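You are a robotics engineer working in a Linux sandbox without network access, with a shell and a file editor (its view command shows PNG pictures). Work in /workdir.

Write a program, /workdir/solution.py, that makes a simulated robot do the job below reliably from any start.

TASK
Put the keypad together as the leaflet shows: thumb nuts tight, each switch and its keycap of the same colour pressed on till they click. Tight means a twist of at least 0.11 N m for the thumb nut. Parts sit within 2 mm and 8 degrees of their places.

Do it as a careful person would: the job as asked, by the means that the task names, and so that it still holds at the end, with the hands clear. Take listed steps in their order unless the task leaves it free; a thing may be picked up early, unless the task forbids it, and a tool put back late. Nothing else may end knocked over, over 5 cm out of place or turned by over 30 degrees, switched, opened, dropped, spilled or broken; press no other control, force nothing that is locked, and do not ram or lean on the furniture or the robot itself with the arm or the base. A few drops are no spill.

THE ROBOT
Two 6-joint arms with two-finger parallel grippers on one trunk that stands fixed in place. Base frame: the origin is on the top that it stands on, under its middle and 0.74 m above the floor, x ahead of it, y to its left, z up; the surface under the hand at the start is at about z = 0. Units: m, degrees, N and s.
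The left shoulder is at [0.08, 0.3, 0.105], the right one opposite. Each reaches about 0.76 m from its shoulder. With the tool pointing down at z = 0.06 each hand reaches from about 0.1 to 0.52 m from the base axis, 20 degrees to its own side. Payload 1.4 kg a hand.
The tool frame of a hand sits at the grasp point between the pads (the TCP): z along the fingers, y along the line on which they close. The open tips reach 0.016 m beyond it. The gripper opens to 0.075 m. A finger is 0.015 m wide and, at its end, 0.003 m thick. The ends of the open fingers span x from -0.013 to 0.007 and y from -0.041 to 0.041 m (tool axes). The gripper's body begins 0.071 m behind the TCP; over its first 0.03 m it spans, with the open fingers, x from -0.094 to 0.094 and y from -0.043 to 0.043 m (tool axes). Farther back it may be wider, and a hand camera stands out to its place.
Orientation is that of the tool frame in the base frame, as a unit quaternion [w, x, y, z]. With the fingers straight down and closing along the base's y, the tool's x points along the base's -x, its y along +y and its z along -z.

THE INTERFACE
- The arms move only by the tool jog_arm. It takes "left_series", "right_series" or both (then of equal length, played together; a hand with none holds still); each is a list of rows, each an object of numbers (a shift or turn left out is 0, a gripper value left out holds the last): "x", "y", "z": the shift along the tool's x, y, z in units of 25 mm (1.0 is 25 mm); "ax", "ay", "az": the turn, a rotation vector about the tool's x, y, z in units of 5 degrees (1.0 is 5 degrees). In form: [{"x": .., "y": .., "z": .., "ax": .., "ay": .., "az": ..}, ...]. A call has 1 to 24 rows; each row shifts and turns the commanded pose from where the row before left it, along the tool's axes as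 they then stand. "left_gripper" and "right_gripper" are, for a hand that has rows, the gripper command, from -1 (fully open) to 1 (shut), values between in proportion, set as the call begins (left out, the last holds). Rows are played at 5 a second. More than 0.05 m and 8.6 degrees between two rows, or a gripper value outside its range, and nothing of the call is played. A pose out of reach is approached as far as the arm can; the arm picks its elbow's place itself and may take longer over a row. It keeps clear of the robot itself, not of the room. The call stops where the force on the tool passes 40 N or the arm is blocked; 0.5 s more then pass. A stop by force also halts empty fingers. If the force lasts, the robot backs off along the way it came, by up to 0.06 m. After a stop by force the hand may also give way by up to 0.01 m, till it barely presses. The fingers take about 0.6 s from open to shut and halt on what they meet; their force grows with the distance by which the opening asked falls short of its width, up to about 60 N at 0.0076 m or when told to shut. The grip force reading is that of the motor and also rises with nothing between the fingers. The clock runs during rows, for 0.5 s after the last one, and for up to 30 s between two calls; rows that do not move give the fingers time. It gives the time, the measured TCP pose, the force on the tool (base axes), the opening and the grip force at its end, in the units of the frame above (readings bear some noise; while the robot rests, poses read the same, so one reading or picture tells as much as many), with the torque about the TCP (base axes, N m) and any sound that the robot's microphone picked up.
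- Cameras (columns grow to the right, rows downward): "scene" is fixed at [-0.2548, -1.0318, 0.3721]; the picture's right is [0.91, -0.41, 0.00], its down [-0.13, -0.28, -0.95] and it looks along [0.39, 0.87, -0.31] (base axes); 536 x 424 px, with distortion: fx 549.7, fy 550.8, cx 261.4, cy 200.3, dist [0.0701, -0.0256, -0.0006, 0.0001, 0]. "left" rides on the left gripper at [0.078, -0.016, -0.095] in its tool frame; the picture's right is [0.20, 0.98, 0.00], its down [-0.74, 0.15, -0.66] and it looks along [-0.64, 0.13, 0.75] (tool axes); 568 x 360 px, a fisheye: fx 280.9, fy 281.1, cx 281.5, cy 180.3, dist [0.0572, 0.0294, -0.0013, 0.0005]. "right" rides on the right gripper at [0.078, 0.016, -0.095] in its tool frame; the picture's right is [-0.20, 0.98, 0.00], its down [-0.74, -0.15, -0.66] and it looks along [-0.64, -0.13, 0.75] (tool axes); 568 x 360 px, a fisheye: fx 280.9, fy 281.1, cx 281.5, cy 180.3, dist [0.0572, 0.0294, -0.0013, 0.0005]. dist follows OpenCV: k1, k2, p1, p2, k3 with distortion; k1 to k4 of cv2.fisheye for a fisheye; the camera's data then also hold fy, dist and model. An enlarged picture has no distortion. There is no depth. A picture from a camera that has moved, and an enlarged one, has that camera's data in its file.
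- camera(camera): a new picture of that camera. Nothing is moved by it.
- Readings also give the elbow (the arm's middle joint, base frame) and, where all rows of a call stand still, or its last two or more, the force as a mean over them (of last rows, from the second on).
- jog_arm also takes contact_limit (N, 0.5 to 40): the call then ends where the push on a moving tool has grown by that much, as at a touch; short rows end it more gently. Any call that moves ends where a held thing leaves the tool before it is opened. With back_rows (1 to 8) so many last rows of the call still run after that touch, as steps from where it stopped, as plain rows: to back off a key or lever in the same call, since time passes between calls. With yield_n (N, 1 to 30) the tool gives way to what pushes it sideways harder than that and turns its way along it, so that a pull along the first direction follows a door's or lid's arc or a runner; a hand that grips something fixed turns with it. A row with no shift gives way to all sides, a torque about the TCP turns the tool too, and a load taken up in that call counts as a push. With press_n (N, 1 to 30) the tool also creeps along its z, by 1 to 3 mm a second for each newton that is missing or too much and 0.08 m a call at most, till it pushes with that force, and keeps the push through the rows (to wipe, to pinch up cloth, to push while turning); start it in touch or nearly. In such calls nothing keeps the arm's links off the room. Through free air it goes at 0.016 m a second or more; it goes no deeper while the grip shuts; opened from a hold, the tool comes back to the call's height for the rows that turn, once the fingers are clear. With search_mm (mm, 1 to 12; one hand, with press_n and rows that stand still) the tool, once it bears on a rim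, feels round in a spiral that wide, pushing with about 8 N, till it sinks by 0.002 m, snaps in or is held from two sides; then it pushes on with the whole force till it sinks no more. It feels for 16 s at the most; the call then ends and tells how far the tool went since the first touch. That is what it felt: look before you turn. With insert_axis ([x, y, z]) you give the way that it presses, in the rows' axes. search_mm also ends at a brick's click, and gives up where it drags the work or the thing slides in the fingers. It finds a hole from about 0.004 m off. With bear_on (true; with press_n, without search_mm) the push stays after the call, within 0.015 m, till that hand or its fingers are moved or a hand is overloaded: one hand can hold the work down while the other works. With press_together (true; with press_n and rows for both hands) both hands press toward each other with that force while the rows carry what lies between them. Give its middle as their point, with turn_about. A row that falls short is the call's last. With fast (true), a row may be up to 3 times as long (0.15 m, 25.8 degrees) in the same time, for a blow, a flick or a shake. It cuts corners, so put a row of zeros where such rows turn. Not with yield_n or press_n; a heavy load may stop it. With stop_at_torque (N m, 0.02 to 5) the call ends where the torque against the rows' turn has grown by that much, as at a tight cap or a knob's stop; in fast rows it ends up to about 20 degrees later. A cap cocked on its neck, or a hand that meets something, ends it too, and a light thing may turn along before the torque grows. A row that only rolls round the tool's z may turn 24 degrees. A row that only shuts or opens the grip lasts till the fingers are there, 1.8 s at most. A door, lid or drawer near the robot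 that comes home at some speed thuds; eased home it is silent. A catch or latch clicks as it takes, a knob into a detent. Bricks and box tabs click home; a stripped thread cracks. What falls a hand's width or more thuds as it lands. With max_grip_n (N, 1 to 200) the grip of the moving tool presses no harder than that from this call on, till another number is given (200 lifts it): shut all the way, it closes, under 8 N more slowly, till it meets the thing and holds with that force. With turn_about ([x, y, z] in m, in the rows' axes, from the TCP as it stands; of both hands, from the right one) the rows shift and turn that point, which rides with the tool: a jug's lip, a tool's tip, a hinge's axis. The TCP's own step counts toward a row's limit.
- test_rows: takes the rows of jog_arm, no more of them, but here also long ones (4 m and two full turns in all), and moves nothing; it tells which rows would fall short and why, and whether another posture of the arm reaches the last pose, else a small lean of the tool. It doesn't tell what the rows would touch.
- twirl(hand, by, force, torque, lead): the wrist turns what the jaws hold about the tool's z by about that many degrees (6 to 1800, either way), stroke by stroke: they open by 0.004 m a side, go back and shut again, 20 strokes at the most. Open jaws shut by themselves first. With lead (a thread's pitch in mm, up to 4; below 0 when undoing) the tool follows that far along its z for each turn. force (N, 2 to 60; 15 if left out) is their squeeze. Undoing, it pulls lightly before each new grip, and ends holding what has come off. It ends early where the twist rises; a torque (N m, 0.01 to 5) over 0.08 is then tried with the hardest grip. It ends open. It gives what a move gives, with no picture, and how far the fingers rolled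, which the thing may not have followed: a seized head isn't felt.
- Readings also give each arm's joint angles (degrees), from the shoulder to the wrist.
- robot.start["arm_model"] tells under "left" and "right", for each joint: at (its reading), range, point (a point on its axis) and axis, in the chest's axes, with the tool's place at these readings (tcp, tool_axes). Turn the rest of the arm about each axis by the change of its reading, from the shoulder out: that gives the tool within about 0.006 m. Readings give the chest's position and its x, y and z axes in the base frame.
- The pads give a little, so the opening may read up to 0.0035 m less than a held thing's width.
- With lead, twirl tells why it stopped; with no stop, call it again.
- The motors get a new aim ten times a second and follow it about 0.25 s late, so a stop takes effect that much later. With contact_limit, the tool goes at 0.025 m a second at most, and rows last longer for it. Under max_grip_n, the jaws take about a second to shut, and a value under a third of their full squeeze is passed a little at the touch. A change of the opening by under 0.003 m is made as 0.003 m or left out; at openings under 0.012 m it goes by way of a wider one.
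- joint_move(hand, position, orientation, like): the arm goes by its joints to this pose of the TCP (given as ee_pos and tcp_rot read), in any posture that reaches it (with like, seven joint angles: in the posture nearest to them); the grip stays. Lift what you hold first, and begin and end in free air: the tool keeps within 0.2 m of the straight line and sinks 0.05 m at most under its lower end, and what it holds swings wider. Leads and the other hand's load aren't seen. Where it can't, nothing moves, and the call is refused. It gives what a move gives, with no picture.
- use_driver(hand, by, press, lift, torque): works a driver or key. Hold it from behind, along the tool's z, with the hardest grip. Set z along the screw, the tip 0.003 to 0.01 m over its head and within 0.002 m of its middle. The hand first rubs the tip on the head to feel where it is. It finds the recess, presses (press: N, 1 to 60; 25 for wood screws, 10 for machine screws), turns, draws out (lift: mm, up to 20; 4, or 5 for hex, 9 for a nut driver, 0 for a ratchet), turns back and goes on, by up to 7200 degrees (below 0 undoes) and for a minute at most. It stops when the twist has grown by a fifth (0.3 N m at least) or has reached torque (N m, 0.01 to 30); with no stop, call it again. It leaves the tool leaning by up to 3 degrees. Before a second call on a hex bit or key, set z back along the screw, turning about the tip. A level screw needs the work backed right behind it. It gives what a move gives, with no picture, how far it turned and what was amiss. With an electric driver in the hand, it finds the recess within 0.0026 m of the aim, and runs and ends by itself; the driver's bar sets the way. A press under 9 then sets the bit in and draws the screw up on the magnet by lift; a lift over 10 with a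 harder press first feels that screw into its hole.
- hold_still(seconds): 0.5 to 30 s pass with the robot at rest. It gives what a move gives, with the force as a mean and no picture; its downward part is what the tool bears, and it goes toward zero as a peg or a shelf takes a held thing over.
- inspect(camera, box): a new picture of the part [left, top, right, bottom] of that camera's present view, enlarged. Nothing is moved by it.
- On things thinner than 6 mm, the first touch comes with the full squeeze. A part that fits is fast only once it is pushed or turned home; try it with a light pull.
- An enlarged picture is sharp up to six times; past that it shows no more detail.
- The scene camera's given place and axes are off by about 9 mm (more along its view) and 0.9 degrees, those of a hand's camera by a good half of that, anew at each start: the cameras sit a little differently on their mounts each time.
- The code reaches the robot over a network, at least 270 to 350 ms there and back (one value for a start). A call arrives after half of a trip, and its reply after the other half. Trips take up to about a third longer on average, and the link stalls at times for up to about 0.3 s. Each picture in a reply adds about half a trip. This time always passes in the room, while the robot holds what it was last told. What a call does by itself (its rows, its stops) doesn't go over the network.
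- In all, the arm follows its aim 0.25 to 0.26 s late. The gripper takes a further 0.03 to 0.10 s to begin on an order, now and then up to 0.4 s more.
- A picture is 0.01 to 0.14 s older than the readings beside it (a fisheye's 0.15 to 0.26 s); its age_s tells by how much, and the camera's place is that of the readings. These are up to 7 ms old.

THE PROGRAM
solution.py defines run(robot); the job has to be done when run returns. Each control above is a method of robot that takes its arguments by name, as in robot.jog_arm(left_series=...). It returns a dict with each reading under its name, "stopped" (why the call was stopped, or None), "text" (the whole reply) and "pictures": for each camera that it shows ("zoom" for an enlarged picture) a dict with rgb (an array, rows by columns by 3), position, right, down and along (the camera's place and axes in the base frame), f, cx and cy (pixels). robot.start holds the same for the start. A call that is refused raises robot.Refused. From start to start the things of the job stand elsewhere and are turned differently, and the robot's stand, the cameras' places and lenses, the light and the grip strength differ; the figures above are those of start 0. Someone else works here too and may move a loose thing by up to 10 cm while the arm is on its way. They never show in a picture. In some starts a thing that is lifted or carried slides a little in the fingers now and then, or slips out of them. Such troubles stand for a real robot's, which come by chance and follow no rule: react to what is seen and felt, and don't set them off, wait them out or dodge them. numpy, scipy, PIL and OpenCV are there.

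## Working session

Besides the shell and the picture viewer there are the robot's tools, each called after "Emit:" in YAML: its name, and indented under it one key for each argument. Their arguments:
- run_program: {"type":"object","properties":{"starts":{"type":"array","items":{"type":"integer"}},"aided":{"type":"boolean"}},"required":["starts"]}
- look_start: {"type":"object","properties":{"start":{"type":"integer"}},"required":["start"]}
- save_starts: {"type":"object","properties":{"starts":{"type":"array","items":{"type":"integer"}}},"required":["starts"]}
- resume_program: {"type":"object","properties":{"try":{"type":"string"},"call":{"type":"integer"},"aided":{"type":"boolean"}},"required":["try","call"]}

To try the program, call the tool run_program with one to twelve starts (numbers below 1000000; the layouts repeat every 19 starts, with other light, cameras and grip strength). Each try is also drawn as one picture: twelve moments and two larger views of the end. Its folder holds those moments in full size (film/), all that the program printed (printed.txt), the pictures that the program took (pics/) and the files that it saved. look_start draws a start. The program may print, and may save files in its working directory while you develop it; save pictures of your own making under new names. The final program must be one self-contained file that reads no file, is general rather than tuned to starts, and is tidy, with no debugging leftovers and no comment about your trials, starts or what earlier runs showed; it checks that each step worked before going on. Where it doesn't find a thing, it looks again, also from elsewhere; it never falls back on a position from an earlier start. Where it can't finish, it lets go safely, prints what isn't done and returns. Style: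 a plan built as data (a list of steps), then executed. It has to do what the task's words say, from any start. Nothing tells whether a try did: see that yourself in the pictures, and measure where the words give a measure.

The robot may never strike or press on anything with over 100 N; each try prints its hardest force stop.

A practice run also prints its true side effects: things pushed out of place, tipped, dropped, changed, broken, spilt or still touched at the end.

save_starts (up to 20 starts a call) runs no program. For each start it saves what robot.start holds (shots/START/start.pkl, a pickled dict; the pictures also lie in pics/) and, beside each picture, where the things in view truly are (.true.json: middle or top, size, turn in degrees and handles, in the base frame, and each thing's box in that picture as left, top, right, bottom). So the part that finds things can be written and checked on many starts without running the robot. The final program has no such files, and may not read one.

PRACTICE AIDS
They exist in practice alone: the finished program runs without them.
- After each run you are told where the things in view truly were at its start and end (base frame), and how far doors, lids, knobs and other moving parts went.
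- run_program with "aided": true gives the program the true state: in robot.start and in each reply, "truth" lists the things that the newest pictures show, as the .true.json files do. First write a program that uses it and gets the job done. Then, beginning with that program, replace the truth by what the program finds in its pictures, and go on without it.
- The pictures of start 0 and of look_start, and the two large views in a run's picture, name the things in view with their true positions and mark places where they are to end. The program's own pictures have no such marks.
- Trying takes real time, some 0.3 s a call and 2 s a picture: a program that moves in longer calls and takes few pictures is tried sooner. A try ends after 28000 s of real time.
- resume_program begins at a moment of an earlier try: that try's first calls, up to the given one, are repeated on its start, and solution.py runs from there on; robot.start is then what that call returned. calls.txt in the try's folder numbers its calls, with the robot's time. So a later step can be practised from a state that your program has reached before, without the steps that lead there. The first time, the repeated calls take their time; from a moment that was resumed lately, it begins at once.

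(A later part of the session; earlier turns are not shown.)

```bash
cd /workdir && cat src/h_plan.py; cat tracing.py; cat rs.sh lg.sh sm.sh
```

```text
# ---------------------------------------------------------------- choosing grasps and places

@dataclass(frozen=True)
class Handling:
    """How a kind of part is held and seated. Lengths are in mm."""
    width: float            # between the fingers
    tip: float              # height of the finger tips on the part
    squeeze: float          # in N
    seat: float = 0.0       # height of its seat in the case
    rim: float = 0.0        # how far over its seat it stops when it is askew
    rest: float = 0.0       # how far over its seat it stops when it is in
    play: float = 0.0       # how far to the side it may be and still go in
    doubt: float = 1.6      # how much too high it may seem and still be in
    offsets: tuple = (0,)   # where along it the fingers may hold it, the better places first
    sideways: tuple = ()    # where on its axis it is held when it lies on its side, and how far the tips go past that

    @property
    def opening(self):
        return (self.width + 12) * MM


HANDLING = {"case": Handling(53, 3.0, 50),
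            "board": Handling(30, -1.2, 40, 15.25, 1.2, 0.0, 0.6, offsets=(30, 18, 45, -18, -30, -45)),
            "plate": Handling(34, -1.0, 40, 18.0, 11.6, 0.0, 0.65, offsets=(30, 18, 45, -18, -30, -45, 76, -76)),
            "nut": Handling(18, 4.0, 45, 22.0, 7.6, 5.2, 0.45, 0.8, sideways=(6.5, 4.5)),
            "switch": Handling(16, 6.2, 30, 17.3, 4.9, 1.0, 0.55, sideways=(5.5, -2.0)),
            "keycap": Handling(18, 1.5, 40, 28.7, 4.8, 1.2, 0.55, sideways=(4.0, -1.5))}
PAD = np.array([1.2, 0, 14]) * MM
TIPS = np.array([(-3.7, 0, 16), (7, 0, 16)]) * MM
LEANS, EASY_LEANS = (-42, 31), (-37, 25)
SKEWS, CANTS = (0, 14, -14, 27, -27), (0, 10, -10, 18, -18)
UPRIGHT = 20
STAND_OFF = 0.045
DETOUR = 30.0


@dataclass(frozen=True)
class Grasp:
    """A way to hold a part: the hand's turn about the part's z, its lean about the closing line, its place along it.

    Where there is no room for that, the hand is skewed or canted, and the part turns to the pads as they shut.
    """
    kind: str
    yaw: float = 0
    lean: float = 0
    offset: float = 0
    skew: float = 0
    cant: float = 0

    @property
    def drawback(self):
        askew = abs(self.skew) / 3 + abs(self.cant) / 1.5
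        return 0.6 * HANDLING[self.kind].offsets.index(self.offset) + (DETOUR + askew if askew else 0)

    def T(self):
        T = turn(Z, self.yaw) @ shift(-self.offset * MM) @ pose(DOWN)
        if abs(self.lean) > 48:
            height, past = np.multiply(HANDLING[self.kind].sideways, MM)
            T = T @ turn(Y, self.lean) @ turn(Z, self.skew) @ turn(X, self.cant) @ shift(-PAD[0], 0, past - TIP)
            return raised(T, height)
        T = T @ turn(Z, self.skew) @ turn(X, self.cant) @ turn(Y, self.lean) @ pose(p=-PAD)
        return raised(T, HANDLING[self.kind].tip * MM / (1 + abs(self.cant) / 10) - apply(T, TIPS)[:, 2].min())

    def on(self, P):
        """The tool's pose for a part at P, with the hand and its finger tips kept off what the part lies on."""
        T, shape = P @ self.T, SHAPES[self.kind]
        T = T @ pose(p=PAD) @ turn(Y, np.clip(lean_of(T), *LEANS) - lean_of(T)) @ pose(p=-PAD)
        tips = apply(T, [tip + side * HANDLING[self.kind].opening / 2 * Y for tip in TIPS for side in (-1, 1)])
        ground = apply(P, shape.corners)[:, 2].min()
        if self.kind == "board" or (self.kind == "plate" and ground > TRAY + 0.004):
            ground -= 0.003
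        return raised(T, max(ground + 0.8 * MM - tips[:, 2].min(), 0))


@functools.lru_cache(None)
def grasps(kind, askew=False):
    """The ways to hold a part: the square ones, or all."""
    if kind in LARGE:
        return [Grasp(kind, *way) for way in itertools.product((0, 180), range(-36, 25, 12), HANDLING[kind].offsets)]
    yaws, leans = range(0, 360, 30 if kind == "nut" else 90), range(-180, 180, 6)
    skews, cants = SKEWS if askew and kind != "nut" else (0,), CANTS if askew else (0,)
    return [Grasp(kind, *way) for way in itertools.product(yaws, leans, (0,), skews, cants)]


def resting(thing):
    """The thing's pose, set level where it is nearly so; a tilted nut gets its y level."""
    R = thing.T[:3, :3]
    if angle(R[:, 2], Z) < (2 if thing.kind in LARGE else 8):
        R = swing(R[:, 2], Z) @ R
    elif thing.kind == "nut":
        R = R @ rot(Z * wrap(heading(R[2]), 180) * DEG)
    return pose(R, thing.middle - R @ thing.shape.middle)


def lean_of(T):
    """How far a tool is leant about its closing line, in degrees; below 0 its camera is lowered."""
    return heading((-T[2, 2], T[2, 0]))


def too_steep(lean):
    """By how many degrees a lean goes beyond those that leave the hand well clear of the table."""
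    return abs(lean - np.clip(lean, *EASY_LEANS))


def softness(arm, T):
    """A cost for fine work at T: the farther the arm reaches, the less exact and the less firm it is."""
    return (max(norm((T[:3, 3] - arm.chain.foot)[:2]) - 0.33, 0) / 0.03) ** 2


def load_points(shape, grip):
    """Points all over a held part, in the tool frame."""
    low, high = shape.corners.min(0), shape.corners.max(0)
    along = np.linspace(low[0], high[0], 2 + int((high[0] - low[0]) / 0.03))
    return apply(grip, list(itertools.product(along, (low[1], high[1]), (low[2],))) + [(0, 0, high[2])])


def cost_of(option):
    return option[0]


def site_of(step):
    return shift(step.x * MM, 0, HANDLING[step.kind].seat * MM)


class Planner:
    """Chooses which arm takes a part how, how it goes onto its seat and where it is put down on the way."""

    def __init__(self, room, things):
        self.room, self.arms, self.things, self.case = room, room.arms, things, things[0]
        self.margin, self.failed = 0.03, []

    def space(self, without=()):
        without = [*without, *(arm.part for arm in self.arms)]
        if self.case in without:
            without += [thing for thing in self.things if thing.site is not None]
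        return Space(self.room, [thing for thing in self.things if thing.found and thing not in without], self.margin)

    def on_floor(self, thing):
        """The thing's resting pose, no lower than the table or tray under it."""
        P = resting(thing)
        return raised(P, max(min(self.room.floor[cells(thing.middle)], TRAY) - thing.lowest(P), 0))

    def seating_space(self):
        return self.space([thing for thing in self.things if thing.site is not None])

    @staticmethod
    def arc(space, arm, N):
        """The cost of turning a nut at N, the hand's first and last turn about it in a stroke, and its poses."""
        turns = heading(N[:3, 3] - arm.chain.foot) - heading(N[:3, 0]) + np.arange(110, -111, -10)
        poses = [raised(N @ Grasp("nut", degrees).T, 0.004) for degrees in turns]
        costs = [space.cost(arm, [T], 0.03) for T in poses]
        cost, first, last = min((max(costs[k:k + count + 1]) + 0.6 * (17 - count), k, k + count)
                                for count in range(7, 18) for k in range(len(turns) - count))
        return cost, turns[first], turns[last], poses[first:last + 1]

    def ending(self, space, arm, step, grip, C):
        """The cost of seating a part that is held so, with the case at C, its best site and the tool's poses there."""
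        handling, site, best = HANDLING[step.kind], site_of(step), (np.inf, None, [])
        if step.kind == "nut":
            if angle(grip[:3, 2], -Z) > 8:
                return best
            cost, first, _, stroke = self.arc(space, arm, C @ site)
            turns = [first - heading(-inv(grip)[:3, 0])] * int(cost < np.inf)
        else:
            cost, turns, stroke = 0.0, range(0, 360, SYMMETRY[step.kind]), None
        for seat in (site @ turn(Z, degrees) for degrees in turns):
            tool = seat @ inv(grip)
            too_deep = site[2, 3] + (handling.tip - 2.5) * MM - apply(tool, TIPS)[:, 2].min()
            across = step.kind == "nut" or abs(tool[1, 1]) > 0.98
            if across and too_deep < 0 and LEANS[0] < lean_of(tool) < LEANS[1] - 2:
                poses = [raised(C @ tool, height * MM) for height in (handling.rest, handling.rim + 15)]
                total = cost + space.cost(arm, poses, handling.opening) + 0.12 * abs(lean_of(tool))
                total += softness(arm, poses[0]) * (0.3 if step.kind in LARGE else 1) + 20 * tool[0, 0] * site[0, 3]
                best = min(best, (total, seat, stroke or poses[:1]), key=cost_of)
        return best

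    def endings(self, step, C, space=None):
        """A function that tells the cost of seating the step's part for an arm and a grasp."""
        space = space or self.seating_space()

        @functools.lru_cache(None)
        def cost(arm, yaw, lean, offset):
            grip = inv(Grasp(step.kind, yaw, lean, offset).T)
            return self.ending(space, arm, step, grip, C)[0] if lean % 12 == 0 and -40 < lean < 30 else np.inf

        return lambda arm, grasp: cost(arm, grasp.yaw * (step.kind == "board"), grasp.lean, grasp.offset)

    def least(self, step, C, space=None):
        """The least cost of seating the step's part."""
        endings = self.endings(step, C, space)
        ways = itertools.product((0, 180), range(-24, 13, 12), HANDLING[step.kind].offsets[::4])
        return min(endings(arm, Grasp(step.kind, *way)) for way in ways for arm in self.arms)

    def ranked(self, space, P, options, onward, limit=np.inf):
        """These (arm, grasp) options for a part at P with their costs, counting what comes after; cheapest first."""
        def rest_of(arm, grasp):
            T = grasp.on(P)
            tried = sum(other is arm and np.all(np.less(gap(T, B), (0.015, 15))) for other, B in self.failed)
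            return 6 * tried + space.cost(arm, [T, T @ shift(z=-STAND_OFF)], HANDLING[grasp.kind].opening)

        stages = (lambda arm, grasp: np.inf if arm.chain.solve(P @ grasp.T, -10) is None else 0, onward, rest_of)
        queue = []
        for number, (arm, grasp) in enumerate(options):
            R = P[:3, :3] @ grasp.T[:3, :3]
            if abs(R[2, 1]) < 0.42 and LEANS[0] < lean_of(R) < LEANS[1]:
                cost = 0.06 * abs(lean_of(R)) + too_steep(lean_of(R)) + 25 * abs(R[2, 1]) + grasp.drawback
                heapq.heappush(queue, (cost, number, 0, arm, grasp))
        while queue and queue[0][0] < limit:
            cost, number, stage, arm, grasp = heapq.heappop(queue)
            if stage == len(stages):
                yield cost, arm, grasp
            else:
                heapq.heappush(queue, (cost + stages[stage](arm, grasp), number, stage + 1, arm, grasp))

    def best_grasp(self, space, P, options, onward, limit=np.inf):
        return next(self.ranked(space, P, options, onward, limit), (limit, None, None))

    def onward(self, step):
        """A function that tells the cost of all that follows a grasp: seating the part, or putting it down first."""
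        endings, detour = self.endings(step, self.case.T), DETOUR * (1 + (step.kind in LARGE))
        return lambda arm, grasp: min(endings(arm, grasp), detour + 0.25 * too_steep(grasp.lean))

    def choices(self, step, things):
        """The ways to take one of these things for a step, as (thing, arm, grasp), the better ones first."""
        options, onward = list(itertools.product(self.arms, grasps(step.kind, True))), self.onward(step)

        def ways(thing):
            for cost, arm, grasp in self.ranked(self.space([thing]), self.on_floor(thing), options, onward):
                yield cost, (thing, arm, grasp)

        return (way for _, way in heapq.merge(*map(ways, things), key=cost_of))

    def free_spots(self, space, arms):
        """Places on the bare table, those first that lie well for these arms."""
        points = GROUND[::6, ::6][space.clearance[::6, ::6] > 0.022]
        costs = sum((np.linalg.norm(points - arm.chain.foot, axis=1) - 0.28) ** 2 / 0.005 for arm in arms)
        costs += 60 * np.maximum(0.05 - space.clearance[cells(points)], 0) + 20 * np.maximum(0.12 - points[:, 0], 0)
        spots = []
        for point in points[np.argsort(costs)][:400]:
            if all(norm(point - other) > 0.03 for other in spots):
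                spots.append(point)
        return spots

    def put_down_pose(self, arm, step):
        """Where the held part is put down: as near upright as the hand allows, and ready for the next grasp."""
        shape, kind, space, onward = arm.part.shape, arm.part.kind, self.space(), self.onward(step)
        options = sorted(itertools.product(self.arms, grasps(kind)), key=lambda option: onward(*option))
        lean, hand, load = lean_of(inv(arm.grip)), pose(inv(arm.grip)[:3, :3]), load_points(shape, arm.grip)
        spots = self.free_spots(space, {arm, options[0][0]})[:5 if kind in SMALL else 40]
        best = (np.inf, None)
        for share in (1, 0.7, 0.3):
            tilt = np.clip(lean, *np.multiply(EASY_LEANS, share)) - lean
            for spot, yaw in itertools.product(spots, range(0, 360, 30)):
                T = turn(Z, yaw) @ hand @ turn(Y, tilt)
                lowest = min(apply(T @ arm.grip, shape.corners)[:, 2].min(), apply(T, TIPS)[:, 2].min() - 0.8 * MM)
                T = pose(p=(spot - apply(T @ arm.grip, shape.middle)) * (1, 1, 0) - lowest * Z) @ T
                if space.clearance[cells(apply(T, load))].min() > 0.008:
                    dragged = pose(p=(T @ arm.grip)[:3, 2] * (-0.025, -0.025, 0)) @ T
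                    cost = space.cost(arm, [T, raised(T, 0.025), dragged], HANDLING[kind].opening) + 0.2 * abs(tilt)
                    if cost < best[0]:
                        cost += self.best_grasp(space, pose(p=spot) @ turn(Z, yaw), options[:24], onward, 3 * DETOUR)[0]
                        best = min(best, (cost, T), key=cost_of)
            if best[0] < DETOUR:
                break
        if best[1] is None:
            raise Trouble(f"there is no room to put the {arm.part} down")
        return best[1] @ arm.grip

    def hardship(self, steps, C, limit):
        """The cost of the hardest small and the hardest large part with the case at C, up to a limit."""
        space, worst = self.space([self.case]), [0.0, 0.0]
        for step in steps:
            thing, large = next(thing for thing in self.things if thing.kind == step.kind), step.kind in LARGE
            cost = self.least(step, C, space)
            if large and thing.found and cost < limit:
                options, endings = itertools.product(self.arms, grasps(step.kind)), self.endings(step, C, space)
                cost = self.best_grasp(self.space([thing]), self.on_floor(thing), options, endings, cost + DETOUR)[0]
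            worst[large] = max(worst[large], cost)
            if sum(worst) >= limit:
                return limit
        return sum(worst)

    def case_moves(self, space):
        """Free places near the case's own, each with the cost of moving it there; the cheapest first."""
        C, found = resting(self.case), []
        flat = at_height(pose(swing(C[:3, 2], Z) @ C[:3, :3], C[:3, 3]), C[2, 3] * (angle(C[:3, 2], Z) < 3))
        footprint = np.mgrid[-100:101:5, -26:27:4, 0:1].reshape(3, -1).T * MM
        for x, y, yaw in itertools.product(*[np.arange(-90, 91, 15)] * 2, range(-60, 61, 12)):
            goal = shift(x * MM, y * MM) @ flat @ turn(Z, yaw)
            clearance = space.clearance[cells(apply(goal, footprint))].min() / MM
            size = np.hypot(x, y) / 4 + abs(yaw) / 3 + DETOUR * (np.hypot(x, y) > 45 or abs(yaw) > 25)
            if clearance > 9:
                found.append((size + (max(30 - clearance, 0) / 4) ** 2, goal))
        return sorted(found, key=cost_of)

    def case_move(self, steps):
        """The least move of the case that brings these steps well within reach: arm, grasp and pose, or None."""
        C, space = resting(self.case), self.space([self.case])
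        steps = [step for step in steps if step is steps[0] or step.kind in LARGE or abs(step.x) > HOLES[-2]]
        steps.sort(key=lambda step: step.kind != "nut")
        small = [step for step in steps if step.kind in SMALL]
        best = self.hardship(steps, C, 6 * DETOUR) if angle(C[:3, 2], Z) < 3 else 6 * DETOUR, None
        for size, goal in self.case_moves(space) if best[0] > 1.3 * DETOUR else ():
            if size + 10 > best[0]:
                break
            cost = size + self.hardship(steps, goal, best[0] - size)
            if cost < best[0] and any(self.hardship(small, shift(x * MM, y * MM) @ goal, BLOCKED) == BLOCKED
                                      for x, y in ((7, 0), (-7, 0), (0, 7), (0, -7))):
                cost += DETOUR / 2
            if cost < best[0]:
                def onward(arm, grasp):
                    return space.cost(arm, [grasp.on(goal), raised(grasp.on(goal), 0.025)], HANDLING["case"].opening)
                _, arm, grasp = self.best_grasp(space, C, itertools.product(self.arms, grasps("case")), onward)
                best = (cost, (arm, grasp, goal)) if arm else best
        return best[1]
"""dev: tracing hooks around lib"""
import lib,builtins,time,os,pickle,traceback
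from lib import *
from lib import _f
T0=time.time()
def log(*a,**k):
    with open('log.txt','a') as f: builtins.print(*a,**k,file=f)
lib.log=log
lib.print=lambda *a: (log('PRINT',*a),builtins.print(*[str(x)[:110] for x in a]),sys.exc_info()[0] not in (None,Trouble) and log(traceback.format_exc()))
class D: n=0; depth=0; truth={}; k=0; job=None; pics=True
_call=Link.call
def call(s,control,**k):
    r=_call(s,control,**k); D.n+=1
    for t in r.get('truth') or []:
        D.truth[t['name']]=t
    extra=[l for l in r['text'].split('\n') if not l.startswith(('t:','left_','right_','chest','left joints','right joints','truth')) and 'its own' not in l and 'stops so far' not in l]
    if control=='test_rows': extra=[l for l in extra if 'fall short' in l]
    if control=='camera': extra=[]
    if extra or r['stopped']: log('  '*D.depth+'[%d %s]'%(D.n,control),r['stopped'],[e[:160] for e in extra])
    s.readings.pop('pictures',None); s.readings.pop('truth',None)
    return r
Link.call=call
Link.__getstate__=lambda s:{k:v for k,v in s.__dict__.items() if k!='robot'}
def brief(x):
    if isinstance(x,Arm): return x.name[0].upper()
    if isinstance(x,np.ndarray) and x.shape==(4,4): return '<%.0f %.0f %.0f h%.0f t%.0f>'%(*(x[:3,3]*1e3),heading(x[:3,0]),min(angle(x[:3,2],Z),angle(x[:3,2],-Z)))
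    if isinstance(x,Grasp): return 'g(%d,%d,%d%s)'%(x.yaw,x.lean,x.offset,',%d,%d'%(x.skew,x.cant) if x.skew or x.cant else '')
    if isinstance(x,(float,np.floating)): return '%.3g'%x
    if isinstance(x,(list,tuple)): return '['+' '.join(map(brief,x[:4]))+']'
    if isinstance(x,(View,Space)): return '.'
    if isinstance(x,Fit): return '%.2f'%x.score
    return str(x)[:60]
def hook(cls,name,after=None,quiet=False):
    f=cls.__dict__[name]; static=isinstance(f,staticmethod); f=f.__func__ if static else f
    def g(*a,**k):
        t=time.process_time(); head='%s(%s)'%(name,' '.join(map(brief,a[0 if static or cls is Arm else 1:])))
        if not quiet: log('  '*D.depth+'%d %s'%(D.n,head))
        D.depth+=1
        try: r=f(*a,**k)
        except Trouble as e: log('  '*D.depth+'!!',name,e); raise
        finally: D.depth-=1
        t=time.process_time()-t
        if quiet: log('  '*D.depth+'%d %s'%(D.n,head),'->',brief(r),after(r,*a) if after else '','cpu %.1f'%t if t>1.5 else '')
        elif after: log('  '*D.depth+'  =',after(r,*a))
        return r
    setattr(cls,name,staticmethod(g) if static else g)
def save(view,items,tag):
    os.makedirs('dbg',exist_ok=True); im=None
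    for sh,T,hid in items: im=draw(view,sh,T,hid,im)
    if im is None: im=np.uint8(255*(view.rgb[:,:,::-1]/255.)**0.7)
    cv2.imwrite(f'dbg/{D.n:04d}_{tag}.jpg',im,[1,90])
_refit=lib.refit
def refit(view,thing,T,hiders=(),shape=None,*more):
    f=_refit(view,thing,T,hiders,shape,*more); tag=str(thing).replace(' ','_')
    save(view,[(shape or thing.shape,f.T,view.hiders+list(hiders))],tag)
    log('  '*D.depth+'%d refit %s %.2f n%.0f d'%(D.n,thing,f.score,f.seen),six(inv(T)@f.T).round(1))
    if f.score<0.8: dump(view,(thing.kind,thing.colour,T,list(hiders),shape),tag)
    return f
def dump(view,data,tag):
    v=View({'f':1,'cx':0,'cy':0},None); v.__dict__.update({k:x for k,x in view.__dict__.items() if k not in('arm','smoothed','colours','cues','ground')})
    pickle.dump((v,data),open(f'dbg/{D.n:04d}_{tag}.pkl','wb'))
lib.refit=refit
_rec=lib.recognise
def recognise(view,hue,near,kinds=SMALL,hiders=()):
    k,f=_rec(view,hue,near,kinds,hiders)
    if len(kinds)>1:
        save(view,[(SHAPES[k],f.T,view.hiders)] if k else [],'rec'); log('  '*D.depth+'%d rec hue %.0f'%(D.n,hue),(near*1e3).round(),k,'%.2f'%f.score,brief(f.T),'tilt %.0f'%angle(f.T[:3,2],Z))
    return k,f
lib.recognise=recognise
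def fr(a): r=a.link.readings; return 'F%s w%.1f'%(r[a.name+'_ft_force'],a.opening/MM)
hook(Arm,'find_mount',lambda r,a:(a.mount_known,six(a.stated_mount@inv(a.mount))),True)
hook(Arm,'shut',lambda r,a,*_:fr(a),True); hook(Arm,'press',lambda r,a,*_:(fr(a),'z %.1f'%(a.pose[2,3]/MM)),True)
hook(Arm,'open',lambda r,a,*_:fr(a)+' tw %.2f'%a.twist,True)
hook(Arm,'settle',lambda r,a,T,*_:six(inv(T)@a.pose).round(1),True)
for n in('put_down_pose','case_move'): hook(Planner,n,None,True)
hook(Job,'choose',None,True)
hook(Lookout,'note',lambda r,s,t,*_:brief(t.T),True)
hook(Lookout,'check_grip',lambda r,s,a,*_:(six(inv(a.grip)).round(1),round(a.grip_score,2)),True)
hook(Lookout,'sight',lambda r,s,a,*_:(save(r,[(s.model(s.case),s.case.T,r.hiders)]+([(a.part.shape,r.tool@a.grip,r.hiders[:1])] if a.part else []),'sight'),'%.2f'%s.case.score)[1],True)
hook(Lookout,'locate_on_case',lambda r,s,a,p:None if r[0] is None else six(inv(p.site)@r[0]).round(1),True)
hook(Lookout,'scan',lambda r,s,a:(save(s.room.views[-1],[],'scan'),[str(t) for t in s.things if not t.found].__len__(),a.errors[3:6].round(1))[1:])
for n in('travel','park'): hook(Hands,n,None,True) if n=='travel' else None
for n in('search','approach','pick','put_down','seat','tap','screw_down','roll_upright'): hook(Hands,n)
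hook(Hands,'feed',lambda r,s,a,*_:('fed',brief(r),fr(a)))
hook(Hands,'lower',lambda r,s,a,g,*_:fr(a),True)
_miss=Hands.miss
def ms(s,a,site):
    r=_miss(s,a,site); log('  '*D.depth+'%d miss'%D.n,six(r[0]).round(1),'%.2f'%r[1],fr(a)); return r
Hands.miss=ms
_trace=Arm.trace
def tr(s,poses,rest=0,**o):
    r=_trace(s,poses,rest,**o)
    if 'stop_at_torque' in o or (s.opening<0.02 and s.opening>0.014 and not s.part and len(poses)==2 and s.pose[2,3]<0.06): log('  '*D.depth+'twist %.2f'%s.twist,fr(s))
    return r
Arm.trace=tr
def chart_picture(job,name):
    r=job.hands.room; sp=job.planner.space(); im=np.zeros(CELLS+(3,),np.uint8)
    im[r.bare]=(60,120,60); im[r.floor>0]=(130,170,190); im[sp.low>0.009]=(255,255,255); im[r.tall>0]=(0,0,160); im[r.tall>0.06]=(0,100,200); im[r.tall>5]=(80,40,40)
    cv2.imwrite(name,im[::-1,::-1])
_do=Job.do
def do(s,step):
    k=s.plan.index(step); D.job=s
    if k:
        for v in s.hands.room.views: v.smoothed={}
        if k in(1,2,3,4,5,8,11,14): pickle.dump((s,D.n),open(f'step{k}.pkl','wb'))
    log('=== STEP',k,step,'call',D.n,'t %.0f real %.0f'%(s.link.readings['t'],time.time()-T0))
    r=_do(s,step)
    if k==0: chart_picture(s,'chart.png'); log([(str(t),brief(t.T)) if t.found else (str(t),None) for t in s.things])
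    return r
Job.do=do
def run(robot,last=99,resume=None):
    try:
        if resume:
            job,D.n=pickle.load(open(resume,'rb')); job.link.robot=robot; job.link.clicked=False; first=int(resume.split('step')[-1][:-4]); [setattr(a,'barred',list(a.barred)*isinstance(a.barred,list)) for a in job.hands.arms]
        else: job,first=Job(robot,PLAN),0
        undone=list(itertools.dropwhile(job.do,[job.plan[k] for k in last] if isinstance(last,list) else job.plan[first:last])); job.withdraw(); log('UNDONE',len(undone),'call',D.n,'real %.0f'%(time.time()-T0)); builtins.print('undone',len(undone))
    except Exception: log(traceback.format_exc()); builtins.print(traceback.format_exc()[-300:])
#!/bin/bash
# rs.sh "RUN:STEP:[list]" ... : dev solution that picks its checkpoint by the time of the resumed call
cd /workdir
python - "$@" <<'P'
import sys,re
table={}
for a in sys.argv[1:]:
    run,step,steps=a.split(':')
    m=re.search(r'=== STEP %s .* call (\d+) t (\d+)'%step,open(f'runs/{run}/log.txt').read())
    table[int(m.group(2))]=(eval(steps),f'/workdir/runs/{run}/step{step}.pkl'); print(run,'call',m.group(1))
open('solution.py','w').write(f'''import sys; sys.path.insert(0,'/workdir')
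import tracing as _t
TABLE={table}
def run(robot): _t.run(robot,*TABLE[min(TABLE,key=lambda t:abs(t-robot.start['t']))])
''')
P
#!/bin/bash
# lg.sh RUN STEP [N]: the log of one step
sed -n "/=== STEP $2 /,/=== STEP $(($2+1)) /p" runs/$1/log.txt | grep -v ' note(\|check_grip(. \.)\|^ \{4,\}[0-9]* sight(' | cut -c1-${4:-135} | head -${3:-80}
#!/bin/bash
# sm.sh RUNPREFIX: troubles per start
for d in $(ls -d runs/$1_start* | sort -t t -k3 -n); do echo "## $d: $(grep UNDONE $d/log.txt) taps $(grep -c ' tap(' $d/log.txt) relays $(grep -c ' put_down(' $d/log.txt) $(grep -c Traceback $d/log.txt | sed 's/^0$//;s/^[1-9].*/CRASH/')"; grep PRINT $d/log.txt | cut -c7-150 | uniq -c | head -${2:-8}; done
```

```bash
cd /workdir && cat src/i_eyes.py
```

```text
# ---------------------------------------------------------------- keeping track of the things

NUDGES = ((0, 0), (3, 0), (-3, 0), (6, 0), (-6, 0), (0, 3), (0, -3))


@functools.lru_cache(None)
def faint(kind):
    """A part's shape as a piece of the keypad, where a small part's edges count for less."""
    shape = copy.copy(SHAPES[kind])
    if kind in SMALL:
        shape.weight, shape.cue = shape.weight / 4, np.full(len(shape.cue), "")
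    return shape


def colour_of(view, kind, T):
    hue = hue_of(view, kind, T)
    return "brass" if kind == "nut" else min(COLOURS, key=lambda colour: abs(HUES[colour] - hue))


def refit_small(view, thing, T, hiders):
    """Glare and shade can hide a part's colour, so its edges alone will do where it is just as expected."""
    kind, shape = thing.kind, thing.shape
    set_tint(view, thing.hue)
    starts = [shift(x * MM, y * MM) @ T for x, y in ((0, 0), (2, 2), (2, -2), (-2, 2), (-2, -2))]
    fits = [best_fit(view, shape, starts, (2.5, 1.5, 0.8, 0.4), hiders)]
    fits[0].score = likeness(view, kind, fits[0])
    if fits[0].score < 0.88:
        fits.append(recognise(view, thing.hue, apply(T, shape.middle), [kind], hiders)[1])
    fits = [fit for fit in fits if fit.score > 0.3 and colour_of(view, kind, fit.T) == thing.colour]
    if not any(fit.score > 0.88 for fit in fits):
        fits.append(best_fit(view, shape, starts, (1.5, 0.8, 0.4), hiders, ((1.5 * MM,) * 3, (1, 1, 2))))
        fits[-1].score *= min(1.0, 0.72 + 0.45 * filled(view, kind, fits[-1].T)) / USUAL_SCORE[kind] * 0.97
    return max(fits, key=lambda fit: fit.score - 0.01 * min(gap(thing.alike(fit.T, T), T)[1], 12))


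def refit(view, thing, T, hiders=(), shape=None, spreads=((5 * MM,) * 3, (1.5, 1.5, 3))):
    """Fit a thing that should be near T. The score is about 1 where it is there."""
    kind, shape, hiders = thing.kind, shape or thing.shape, view.hiders + list(hiders)
    if kind in SMALL:
        fit = refit_small(view, thing, T, hiders)
    else:
        starts = [T @ shift(x * MM, y * MM) for x, y in NUDGES]
        fit = best_fit(view, shape, starts, (2.5, 1.5, 1, 0.5), hiders, spreads)
        if fit.score < 0.88 * USUAL_SCORE[kind] and angle(T[:3, 2], Z) < 10:
            starts = [T @ shift(x * MM, y * MM) for x in (-8, 0, 8) for y in range(-15, 16, 6)]
            starts = [fit.T, best_fit(view, shape, starts, (9, 7, 5, 3, 2, 1, 0.5), hiders, spreads).T,
                      *match_long(view, kind, shape, T, 0.045, range(-12, 13, 3))]
            fit = best_fit(view, shape, starts, (4, 3, 2, 1, 0.5), hiders, spreads)
            starts = [fit.T @ shift(x * MM) for x in HOLES[1:4] - HOLES[2]]
            fit = best_fit(view, shape, starts, (2.5, 1.5, 1, 0.5), hiders, spreads)
        fit.score *= min(1.0, fit.seen / 100) / USUAL_SCORE[kind]
    fit.T = thing.alike(fit.T, T)
    return fit


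class Lookout:
    """Finds the things in the pictures of the hands' cameras."""

    def __init__(self, room, things):
        self.room, self.things, self.case = room, things, things[0]
        self.calibration, self.no_parts = Calibration(room.arms), []

    def model(self, thing, without=None):
        """A thing's shape; that of the case includes what has been put on it."""
        parts = [part for part in self.things if part.site is not None and part is not without and thing is self.case]
        return joined([(thing.shape, np.eye(4)), *((faint(part.kind), part.site) for part in parts)])

    def note(self, thing, view, fit, learn=True):
        """Take a fit for the thing's place, and learn from it about the arm."""
        middle = apply(fit.T, thing.shape.middle)
        thing.seen(view, fit.T, moved=not thing.found or norm(middle - thing.middle) > 0.045)
        height = None
        if thing.kind in LARGE:
            first = self.room.first_seen.get(thing.kind)
            if first is None or (thing.untouched and norm(first.middle - middle) > 0.15):
                first = self.room.first_seen[thing.kind] = copy.copy(thing)
            height = 0.0 if thing is self.case else STAND if first.key is thing.key else None
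            first.sighting = thing.sighting if first.key is thing.key else first.sighting
        if learn:
            self.calibration.add(view, fit, thing.shape.middle, thing.key, height)

    def studs(self):
        return [apply(self.case.T, (x * MM, 0, 0.018)) for x in STUDS if self.case.found]

    def confirm(self, arm, thing, margin=0.02, learn=True):
        """Look closely where a thing should be, and tell whether it is there."""
        shape = self.model(thing)
        view = arm.look(apply(thing.T, shape.corners), margin)
        fit = refit(view, thing, thing.T, shape=shape)
        there = fit.score > (0.7 if thing.kind in LARGE else 0.62)
        if there:
            self.note(thing, view, fit, learn and (thing.kind in SMALL or fit.score > 0.86))
        return there

    def scan(self, arm):
        """Look from where the arm stands for whatever is missing."""
        view = arm.look()
        self.room.views.append(view)
        for thing in self.things:
            if thing.kind in LARGE and thing.site is None and thing is not arm.part:
                view.refresh()
                if thing.found and self.calibration.level_sightings(arm) < 4:
                    index, _ = visible_edges(view, thing.shape, thing.T, view.hiders)
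                    plain = thing.shape.weight[index].sum() > 480 and norm(thing.middle - view.eye[:3, 3]) < 0.42
                    if plain and not self.confirm(arm, thing, 0.03):
                        self._seek_long(view, thing)
                if not thing.found:
                    self._seek_long(view, thing)
        self.room.chart(self.things)
        accounted = []
        for hue, outline in blobs(view):
            view.refresh()
            self._seek_small(view, hue, view.on_level(outline.mean(0), 0.009), accounted)
        view.smoothed.clear()

    def _seek_long(self, view, thing):
        kind, shape, spreads = thing.kind, self.model(thing), ((0.03,) * 3, (5, 5, 10))
        ahead = pose(p=view.on_level(view.size / 2, 0.0 if thing is self.case else STAND))
        starts = [T for T in match_long(view, kind, shape, ahead, 0.26, range(0, 180, 5))
                  if T[0, 3] > 0 and (self.room.tall[cells(T[:3, 3])] < 0.15 or T[0, 3] < LEAFLETS_FROM)]
        fit = best_fit(view, shape, starts, (10, 8, 6, 4, 2.5), view.hiders, spreads)
        if fit.score > 0.48 and fit.seen > 300:
            view = view.arm.look(apply(fit.T, shape.corners), 0.015)
            for slides, yaws, reaches in ((range(-20, 21, 10), range(0, SYMMETRY[kind], 180), (7, 4, 2)),
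                                          (range(-12, 13, 3), (0,), (2, 1, 0.5))):
                starts = [restated(view, shape, fit.T, pair) @ turn(Z, yaw)
                          for pair in itertools.product(slides, repeat=2) for yaw in yaws]
                fit = best_fit(view, shape, [fit.T, *starts], reaches, view.hiders, spreads)
            fit = fit_shape([view], shape, fit.T, (1, 0.5), view.hiders)
            plausible = fit.seen > 300 and angle(fit.T[:3, 2], Z) < 20 and abs(fit.T[2, 3]) < 0.06
            if plausible and fit.score > 0.75 * USUAL_SCORE[kind] and beats_chance(view, shape, fit):
                if thing.found:  # it has been moved, or it was mistaken before
                    self.calibration.forget(thing.key)
                    thing.found = False
                self.note(thing, view, fit, learn=fit.score > 0.86 * USUAL_SCORE[kind])
                for nut, stud in itertools.product(self.things if thing is self.case else (), self.studs()):
                    if nut.kind == "nut" and nut.found and nut.site is None and norm(nut.middle - stud) < 0.045:
                        nut.found = False

    def _seek_small(self, view, hue, place, accounted):
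        """Make out a coloured patch, unless it is known or can't be a missing part."""
        alike = [thing for thing in self.things if thing.hue is not None and abs(thing.hue - hue) < 24]

        def shows_at(point, within):
            return norm(view.project(point) - view.project(place)) < within * view.scale(place)

        known = [thing for thing in alike if thing.found and shows_at(thing.middle, 0.012)]
        accounted += known
        if (known or all(thing.found for thing in alike) or self.room.tall[cells(place)] > 0.06 * on_table(view, place)
                or (25 < hue < 55 and any(shows_at(stud, 0.015) for stud in self.studs()))
                or sum(norm(place - other) < 0.02 for other in self.no_parts) > 1):
            return
        view = view.arm.look(place, 0.022)
        kind, fit = recognise(view, hue, place)
        if fit.score < 0.72:
            self.no_parts.append(place)
            return
        colour, middle = colour_of(view, kind, fit.T), apply(fit.T, SHAPES[kind].middle)
        loose = [thing for thing in self.things if (thing.kind, thing.colour) == (kind, colour)
                 and thing not in accounted and thing is not view.arm.part]
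        same = [thing for thing in loose if thing.found and norm(thing.middle - middle) < 0.05]
        for thing in (same or [thing for thing in loose if not thing.found])[:1]:
            accounted.append(thing)
            if thing.site is None:
                self.note(thing, view, fit)

    def check_grip(self, arm, view=None):
        """See how the held part lies in the fingers; in a given picture, if it still lies about as it did."""
        part = arm.part
        if view:
            view = view.empty_handed()
            if part.hue is not None:
                set_tint(view, part.hue)
            T, spreads = view.tool @ arm.grip, np.multiply((0.3, 0.3, 0.3 if part.kind in LARGE else 0.02), MM)
            fit = fit_shape([view], part.shape, T, (0.8, 0.4), view.hiders, (T, spreads, (0.3,) * 3), view.eye[:3, :3])
            if fit.score > 0.85 * arm.grip_score:
                arm.grip = inv(view.tool) @ fit.T
                return
        view = arm.look(apply(arm.pose @ arm.grip, part.shape.corners), 0.008).empty_handed()
        shape, arm.grip_score = self.model(part), 0.0
        fit = refit(view, part, view.tool @ arm.grip, shape=shape)
        grip = inv(view.tool) @ fit.T
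        astray = np.abs(apply(grip, shape.middle) - PAD)[1:].max()
        least, farthest = (0.55, 0.05) if part.kind in LARGE else (0.45, 0.016)
        if fit.score < least or astray > farthest:
            raise Trouble(f"the {part} can't be made out in the fingers")
        fit = fit_shape([view], shape, fit.T, (0.4,), view.hiders)
        if part.kind in SMALL:
            spreads = (2 * MM, 0.1 * MM, 2 * MM), (0.02, 5, 0.02)
            starts = [view.tool @ part.squared(start) for start in (grip, arm.grip)]
            square = max((fit_shape([view], shape, T, (1.5, 0.8, 0.4), view.hiders, (T, *spreads), view.tool[:3, :3])
                          for T in starts), key=score_of)
            fit = square if square.score > 0.85 * fit.score else fit
        arm.grip, arm.grip_score = inv(view.tool) @ fit.T, fit.score

    def sight(self, arm, part=None, afresh=True):
        """See where the case is, with a part on it left out, and how the held part lies."""
        shape, C = self.model(self.case, part), self.case.T
        view = arm.look(apply(C, shape.corners), 0.006)
        hiders = [(part.shape, part.T)] if part else []
        spreads = (3 * MM, 3 * MM, 1.5 * MM), (0.4, 0.4, 1)
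        fit = fit_shape([view], shape, C, (2.5, 1.5, 1, 0.5), view.hiders + hiders, (C, *spreads))
        fit.score /= USUAL_SCORE["case"]
        if afresh or fit.score < 0.93 * self.case.score:
            fit = max(fit, refit(view, self.case, C, hiders, shape, spreads), key=evidence)
        if fit.score < 0.62:
            self.case.found = False
            raise Trouble("the case isn't where it was")
        self.case.score = fit.score
        self.note(self.case, view, fit, learn=False)
        if arm.part:
            self.check_grip(arm, view)
        return view

    def locate_on_case(self, arm, part):
        """Where a part that was put on the case lies, in the case's frame; None if it doesn't show there."""
        view = self.sight(arm, part)
        eye = view.eye[:3, 3] * (1, 1, 0)
        others = [other for other in self.things if other.site is not None and other.kind in SMALL]
        view.hiders += [(other.shape, other.T) for other in others
                        if norm(other.middle * (1, 1, 0) - eye) < norm(part.middle * (1, 1, 0) - eye) - 0.005]
        hiders = [(self.model(self.case, part), self.case.T)]
        fit = refit(view, part, part.T, hiders)
        if part.kind in SMALL:
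            starts = [raised(part.T, height * MM) for height in (0, 1.5, 3)]
            spreads = (0.5 * MM, 0.5 * MM, 1.5 * MM), (1.5, 1.5, 3)
            seated = best_fit(view, part.shape, starts, (1.2, 0.7, 0.4), view.hiders + hiders, spreads)
            colour = min(1.0, filled(view, part.kind, seated.T) / 0.6)
            seated.score *= colour / USUAL_SCORE[part.kind]
            if arm.link.clicked and colour > 0.6:
                return part.site, view
            fit = seated if seated.score > 0.8 * fit.score else fit
        T = inv(self.case.T) @ fit.T
        if part.kind in SMALL:  # its bearing is seen better than its distance
            ray = unit(apply(T, part.shape.middle) - apply(inv(self.case.T), view.eye[:3, 3]))
            farther = (part.site - T)[:2, 3] @ ray[:2] / max(ray[:2] @ ray[:2], 0.15)
            T = pose(p=ray * np.clip(farther, -4 * MM, 4 * MM)) @ T
        return T if fit.score > 0.55 else None, view
```

```bash
cd /workdir && ./lg.sh 054_start23 10 110 150
```

```text
=== STEP 10 click the purple switch call 783 t 1208 real 1171
783 choose(click the purple switch) -> [purple switch L g(0,-102,0)]  
783 approach(L purple switch g(0,-102,0))
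  786 travel(L <409 320 66 h104 t13>) -> None  
  787 open(L 0.028) -> None F[0.7, -0.3, 0.7] w27.8 tw -0.01 
  788 refit purple switch 1.03 n242 d [-2.3 -1.6  1.   1.7  0.  -1.7]
788 pick(L purple switch g(0,-102,0))
  790 settle(L <409 323 43 h102 t13> 0.0015 2) -> None [ 0.5 -0.5  0.8  0.2  0.   0.3] 
  791 refit purple switch 0.99 n227 d [ 0.2 -0.2 -1.2 -0.1 -0.1 -0.1]
  792 settle(L <408 327 31 h102 t12> 0.0015 2) -> None [-0.  -0.1  0.4  0.1  0.  -0. ] 
  793 refit purple switch 0.99 n230 d [ 0.4 -0.3  0.  -0.2  0.  -0. ]
  796 settle(L <407 329 24 h102 t12>) -> None [ 0.1  0.9 -2.6 -0.6  0.2 -0.1] 
  797 shut(L 30) -> None F[-0.1, -0.3, 1.9] w14.7 
  798 settle(L <405 330 47 h102 t13> 0.0056 3) -> None [-0.8 -0.4  5.   0.5  0.1  0. ] 
    799 refit purple switch 0.68 n169 d [-4.7  0.6  0.4  1.8 -7.  -0.2]
  799 check_grip(L) -> None (array([-15.4,  -0.6,   3.8,  -1.7,  85.2,  -1. ]), np.float64(0.5)) 
799 put_down_pose(L click the purple switch) -> <202 530 6 h57 t58>  
799 put_down(L <202 530 6 h57 t58>)
  802 travel(L <200 525 41 h-118 t37>) -> None  
  803 settle(L <200 525 27 h-118 t37> 0.002 2) -> None [-1.8 -0.2 -0.4 -0.  -0.1 -0. ] 
  811 lower(L <202 530 6 h57 t58>) -> 4.26 F[-2.3, -3.2, 6.5] w14.5 
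  811 roll_upright(L 4.26)
    812 shut(L 3) -> None F[-1.1, -2.3, 5.3] w15.2 
      814 refit purple switch 0.41 n167 d [-1.   0.1  0.   1.2  0.8  0.8]
      !! check_grip the purple switch can't be made out in the fingers
    !! roll_upright the purple switch can't be made out in the fingers
  816 open(L 0.0272) -> None F[0.4, 1.2, 0.0] w27.2 tw -0.01 
  818 settle(L <200 525 46 h-118 t38> 0.006 3) -> None [-0.  -0.1 -1.  -0.2 -0.1 -0.1] 
818 choose(click the purple switch) -> [purple switch L g(0,-48,0)]  
818 approach(L purple switch g(0,-48,0))
  821 travel(L <212 548 65 h-122 t8>) -> None  
  822 open(L 0.028) -> None F[-0.8, -0.5, 0.2] w27.2 tw -0.02 
  823 refit purple switch 0.88 n235 d [-3.7 -0.3  5.7  0.2 55.2  0.9]
823 choose(click the purple switch) -> [purple switch L g(0,-102,0)]  
823 approach(L purple switch g(0,-102,0))
  824 travel(L <213 547 67 h-122 t9>) -> None  
  825 open(L 0.028) -> None F[-1.3, -1.1, -0.4] w27.2 tw 0.01 
  826 refit purple switch 1.01 n229 d [-0.1 -0.5  0.6 -0.3  3.2 -0.5]
826 pick(L purple switch g(0,-102,0))
  828 settle(L <212 546 41 h-121 t13> 0.0015 2) -> None [ 0.6  0.5  0.8 -0.1  0.4  0.2] 
  829 refit purple switch 0.96 n234 d [ 0.2  0.4 -0.2 -0.1 -0.   0.1]
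  831 settle(L <210 543 28 h-121 t13> 0.0015 2) -> None [-0.1  0.2  1.1  0.1 -0.  -0. ] 
  832 refit purple switch 0.91 n242 d [ 0.2  0.1  0.  -0.3 -0.  -0.1]
  833 settle(L <210 542 21 h-121 t13>) -> None [ 0.4  0.2  0.3  0.1 -0.1  0.1] 
  834 shut(L 30) -> None F[-0.8, -0.6, 0.5] w14.5 
  835 settle(L <209 541 49 h-121 t13> 0.0056 3) -> None [-1.2 -0.2  1.3 -0.   0.2  0.1] 
    836 refit purple switch 0.64 n141 d [ 0.4  0.4  0.4  1.5 -0.3 -1. ]
  836 check_grip(L) -> None (array([-17.8,  -0. ,   2.4,   0. ,  78.3,  -0. ]), np.float64(0.45)) 
836 put_down_pose(L click the purple switch) -> <202 529 6 h60 t65>  
836 put_down(L <202 529 6 h60 t65>)
  839 travel(L <199 524 43 h-120 t37>) -> None  
  840 settle(L <199 524 29 h-120 t37> 0.002 2) -> None [-0.2  0.6 -0.6 -0.  -0.3 -0.1] 
  847 lower(L <202 529 6 h60 t65>) -> 4.08 F[-2.0, -3.1, 7.3] w14.5 
  847 roll_upright(L 4.08)
    848 shut(L 3) -> None F[-0.8, -1.1, 5.1] w15.2 
      850 refit purple switch 0.49 n166 d [-0.3  0.4 -0.6  0.9  0.8 -0.7]
    850 check_grip(L) -> None (array([-17.7,  -0.7,   2.4,  -1.5,  76.9,   0.2]), np.float64(0.43)) 
      852 refit purple switch 0.41 n161 d [ 0.5 -0.1  1.7 -0.8  0.9  0.1]
      !! check_grip the purple switch can't be made out in the fingers
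    !! roll_upright the purple switch can't be made out in the fingers
  854 open(L 0.0272) -> None F[0.2, 0.0, 0.5] w27.2 tw -0.03 
  855 settle(L <194 517 48 h-120 t38> 0.006 3) -> None [5.4 0.1 0.8 0.  1.  0.1] 
855 choose(click the purple switch) -> [purple switch L g(0,-54,0)]  
855 approach(L purple switch g(0,-54,0))
  858 travel(L <208 541 67 h-122 t10>) -> None  
  859 open(L 0.028) -> None F[-0.3, -0.8, -0.6] w27.2 tw 0.03 
  860 refit purple switch 1.02 n229 d [-1.5  0.4  6.3 -1.3 50.4 -0. ]
860 choose(click the purple switch) -> [purple switch L g(0,-102,0)]  
860 approach(L purple switch g(0,-102,0))
  861 travel(L <211 547 66 h-120 t13>) -> None  
  862 open(L 0.028) -> None F[0.2, 0.1, 0.4] w27.2 tw -0.02 
  863 refit purple switch 1.02 n234 d [ 0.1 -0.4  0.2  0.3  0.1  0. ]
863 pick(L purple switch g(0,-102,0))
  865 settle(L <209 543 41 h-121 t13> 0.0015 2) -> None [ 0.5  0.  -0.1  0.2  0.2 -0.1] 
  866 refit purple switch 0.97 n228 d [ 0.   0.3 -0.3 -0.2 -0.1  0. ]
  867 settle(L <207 540 28 h-120 t13> 0.0015 2) -> None [-0.8 -0.3  0.8 -0.   0.2 -0.1] 
  868 refit purple switch 0.72 n232 d [ 0.1 -0.2  0.2 -0.  -1.1  0.3]
  871 settle(L <207 538 22 h-120 t12>) -> None [ 0.2  0.1  0.6 -0.1  0.  -0.1] 
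  872 shut(L 30) -> None F[1.0, -0.4, -0.8] w14.5 
  873 settle(L <207 538 50 h-120 t11> 0.0056 3) -> None [-0.9 -0.6  3.5  0.   0.4  0.1] 
    874 refit purple switch 0.64 n144 d [ 0.7  0.4 -0.1  1.4  0.5 -1.1]
  874 check_grip(L) -> None (array([-18.1,  -0.1,   2.6,   0. ,  77.1,  -0. ]), np.float64(0.43)) 
874 put_down_pose(L click the purple switch) -> <202 529 6 h60 t66>  
874 put_down(L <202 529 6 h60 t66>)
  877 travel(L <199 525 44 h-120 t37>) -> None  
  878 settle(L <199 525 30 h-120 t37> 0.002 2) -> None [-0.9 -0.1 -0.8 -0.3  0.2  0. ] 
  886 lower(L <202 529 6 h60 t66>) -> 5.59 F[-3.2, -5.0, 4.9] w14.5 
  886 roll_upright(L 5.59)
    887 shut(L 3) -> None F[-2.3, -1.0, 2.9] w15.2 
      889 refit purple switch 0.47 n174 d [-1.   0.3 -0.5  0.1  0.4 -0.5]
    889 check_grip(L) -> None (array([-15.6,  -0.1,   4.1,  -0. ,  72.5,   0. ]), np.float64(0.45)) 
      891 refit purple switch 0.52 n174 d [ 1.   0.1  1.3 -0.2 -0.3 -0.7]
    891 check_grip(L) -> None (array([-16.7,  -0.6,   2.7,  -0.4,  72.8,   1. ]), np.float64(0.44)) 
      893 refit purple switch 0.52 n165 d [ 0.6  0.   0.8  0.6 -1.2 -0.2]
    893 check_grip(L) -> None (array([-17.4,  -0.7,   2.1,  -1. ,  74.4,   0.9]), np.float64(0.44)) 
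      895 refit purple switch 0.50 n161 d [ 0.8  0.1  1.1  0.1 -1.   0.1]
    895 check_grip(L) -> None (array([-18.6,  -0.8,   0.9,  -1. ,  75.5,   0.8]), np.float64(0.43)) 
  897 open(L 0.0272) -> None F[0.2, -0.9, 0.1] w27.2 tw 0.04 
  899 settle(L <188 506 48 h-120 t38> 0.006 3) -> None [-0.9 -0.1 -0.6 -0.2  0.2  0.2] 
899 choose(click the purple switch) -> [purple switch L g(0,-54,0)]  
899 approach(L purple switch g(0,-54,0))
  902 travel(L <201 531 66 h-121 t12>) -> None  
  903 open(L 0.028) -> None F[0.1, 0.2, 0.3] w27.2 tw 0.00 
  904 refit purple switch 1.01 n230 d [-3.   0.2  5.5 -1.6 48.8  0. ]
904 choose(click the purple switch) -> [purple switch L g(0,-102,0)]  
904 approach(L purple switch g(0,-102,0))
  905 travel(L <203 536 66 h-119 t13>) -> None  
  906 open(L 0.028) -> None F[0.0, -1.4, -0.9] w27.2 tw -0.01 
  907 refit purple switch 1.02 n234 d [ 0.3  0.1  0.4 -0.1 -0.1  0. ]
907 pick(L purple switch g(0,-102,0))
```

```bash
cd /workdir && cat mont.py && ls runs/054_start23/dbg | grep -E '^08(2|3|5|8|9)' | head -40; ./lg.sh 054_start23 10 2000 150 | grep -n 'roll_upright\|put_down_pose\|choose' | tail -30
```

```text
import sys, cv2, numpy as np
def mont(files, out, cols=3, scale=1.0, label=True):
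    ims=[cv2.imread(f) for f in files]
    h=max(i.shape[0] for i in ims); w=max(i.shape[1] for i in ims)
    h=int(h*scale); w=int(w*scale)
    rows=(len(ims)+cols-1)//cols
    M=np.zeros((rows*h,cols*w,3),np.uint8)
    for k,(i,f) in enumerate(zip(ims,files)):
        i=cv2.resize(i,None,fx=scale,fy=scale,interpolation=cv2.INTER_AREA if scale<1 else cv2.INTER_CUBIC)[:h,:w]
        if label: cv2.putText(i,f[-28:],(3,12),cv2.FONT_HERSHEY_SIMPLEX,0.4,(0,255,255),1)
        r,c=divmod(k,cols); M[r*h:r*h+i.shape[0],c*w:c*w+i.shape[1]]=i
    cv2.imwrite(out,M)
if __name__=='__main__':
    mont(sys.argv[4:],sys.argv[1],int(sys.argv[2]),float(sys.argv[3]))
0823_purple_switch.jpg
0826_purple_switch.jpg
0829_purple_switch.jpg
0832_purple_switch.jpg
0836_purple_switch.jpg
0836_purple_switch.pkl
0850_purple_switch.jpg
0850_purple_switch.pkl
0852_purple_switch.jpg
0852_purple_switch.pkl
0889_purple_switch.jpg
0889_purple_switch.pkl
0891_purple_switch.jpg
0891_purple_switch.pkl
0893_purple_switch.jpg
0893_purple_switch.pkl
0895_purple_switch.jpg
0895_purple_switch.pkl
347:1175 choose(click the purple switch) -> [purple switch L g(0,-48,0)]  
352:1180 choose(click the purple switch) -> [purple switch L g(0,-102,0)]  
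367:1193 put_down_pose(L click the purple switch) -> <202 529 6 h60 t61>  
372:  1204 roll_upright(L 4.02)
376:    !! roll_upright the purple switch can't be made out in the fingers
379:1210 choose(click the purple switch) -> [purple switch L g(0,-48,0)]  
384:1215 choose(click the purple switch) -> [purple switch L g(0,-102,0)]  
399:1229 put_down_pose(L click the purple switch) -> <202 529 6 h60 t65>  
404:  1240 roll_upright(L 4.54)
416:1252 choose(click the purple switch) -> [purple switch L g(0,-54,0)]  
421:1257 choose(click the purple switch) -> [purple switch L g(0,-102,0)]  
436:1269 put_down_pose(L click the purple switch) -> <202 529 6 h58 t64>  
441:  1282 roll_upright(L 5.4)
453:1294 choose(click the purple switch) -> [purple switch L g(0,-48,0)]  
458:1299 choose(click the purple switch) -> [purple switch L g(0,-102,0)]  
473:1314 put_down_pose(L click the purple switch) -> <202 529 6 h60 t65>  
478:  1325 roll_upright(L 4.05)
490:1337 choose(click the purple switch) -> [purple switch L g(0,-54,0)]  
495:1342 choose(click the purple switch) -> [purple switch L g(0,-102,0)]  
510:1354 put_down_pose(L click the purple switch) -> <202 529 6 h60 t65>  
515:  1365 roll_upright(L 4.27)
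521:    !! roll_upright the purple switch can't be made out in the fingers
524:1373 choose(click the purple switch) -> [purple switch L g(0,-60,0)]  
529:1378 choose(click the purple switch) -> [purple switch L g(0,-102,0)]  
544:1393 put_down_pose(L click the purple switch) -> <202 529 6 h60 t65>  
549:  1405 roll_upright(L 5.84)
564:1421 choose(click the purple switch) -> [purple switch L g(0,-54,0)]  
579:1438 put_down_pose(L click the purple switch) -> <204 534 2 h60 t15>  
586:1453 choose(click the purple switch) -> [purple switch L g(0,-12,0)]  
591:1458 choose(click the purple switch) -> [purple switch L g(0,0,0)]  
```

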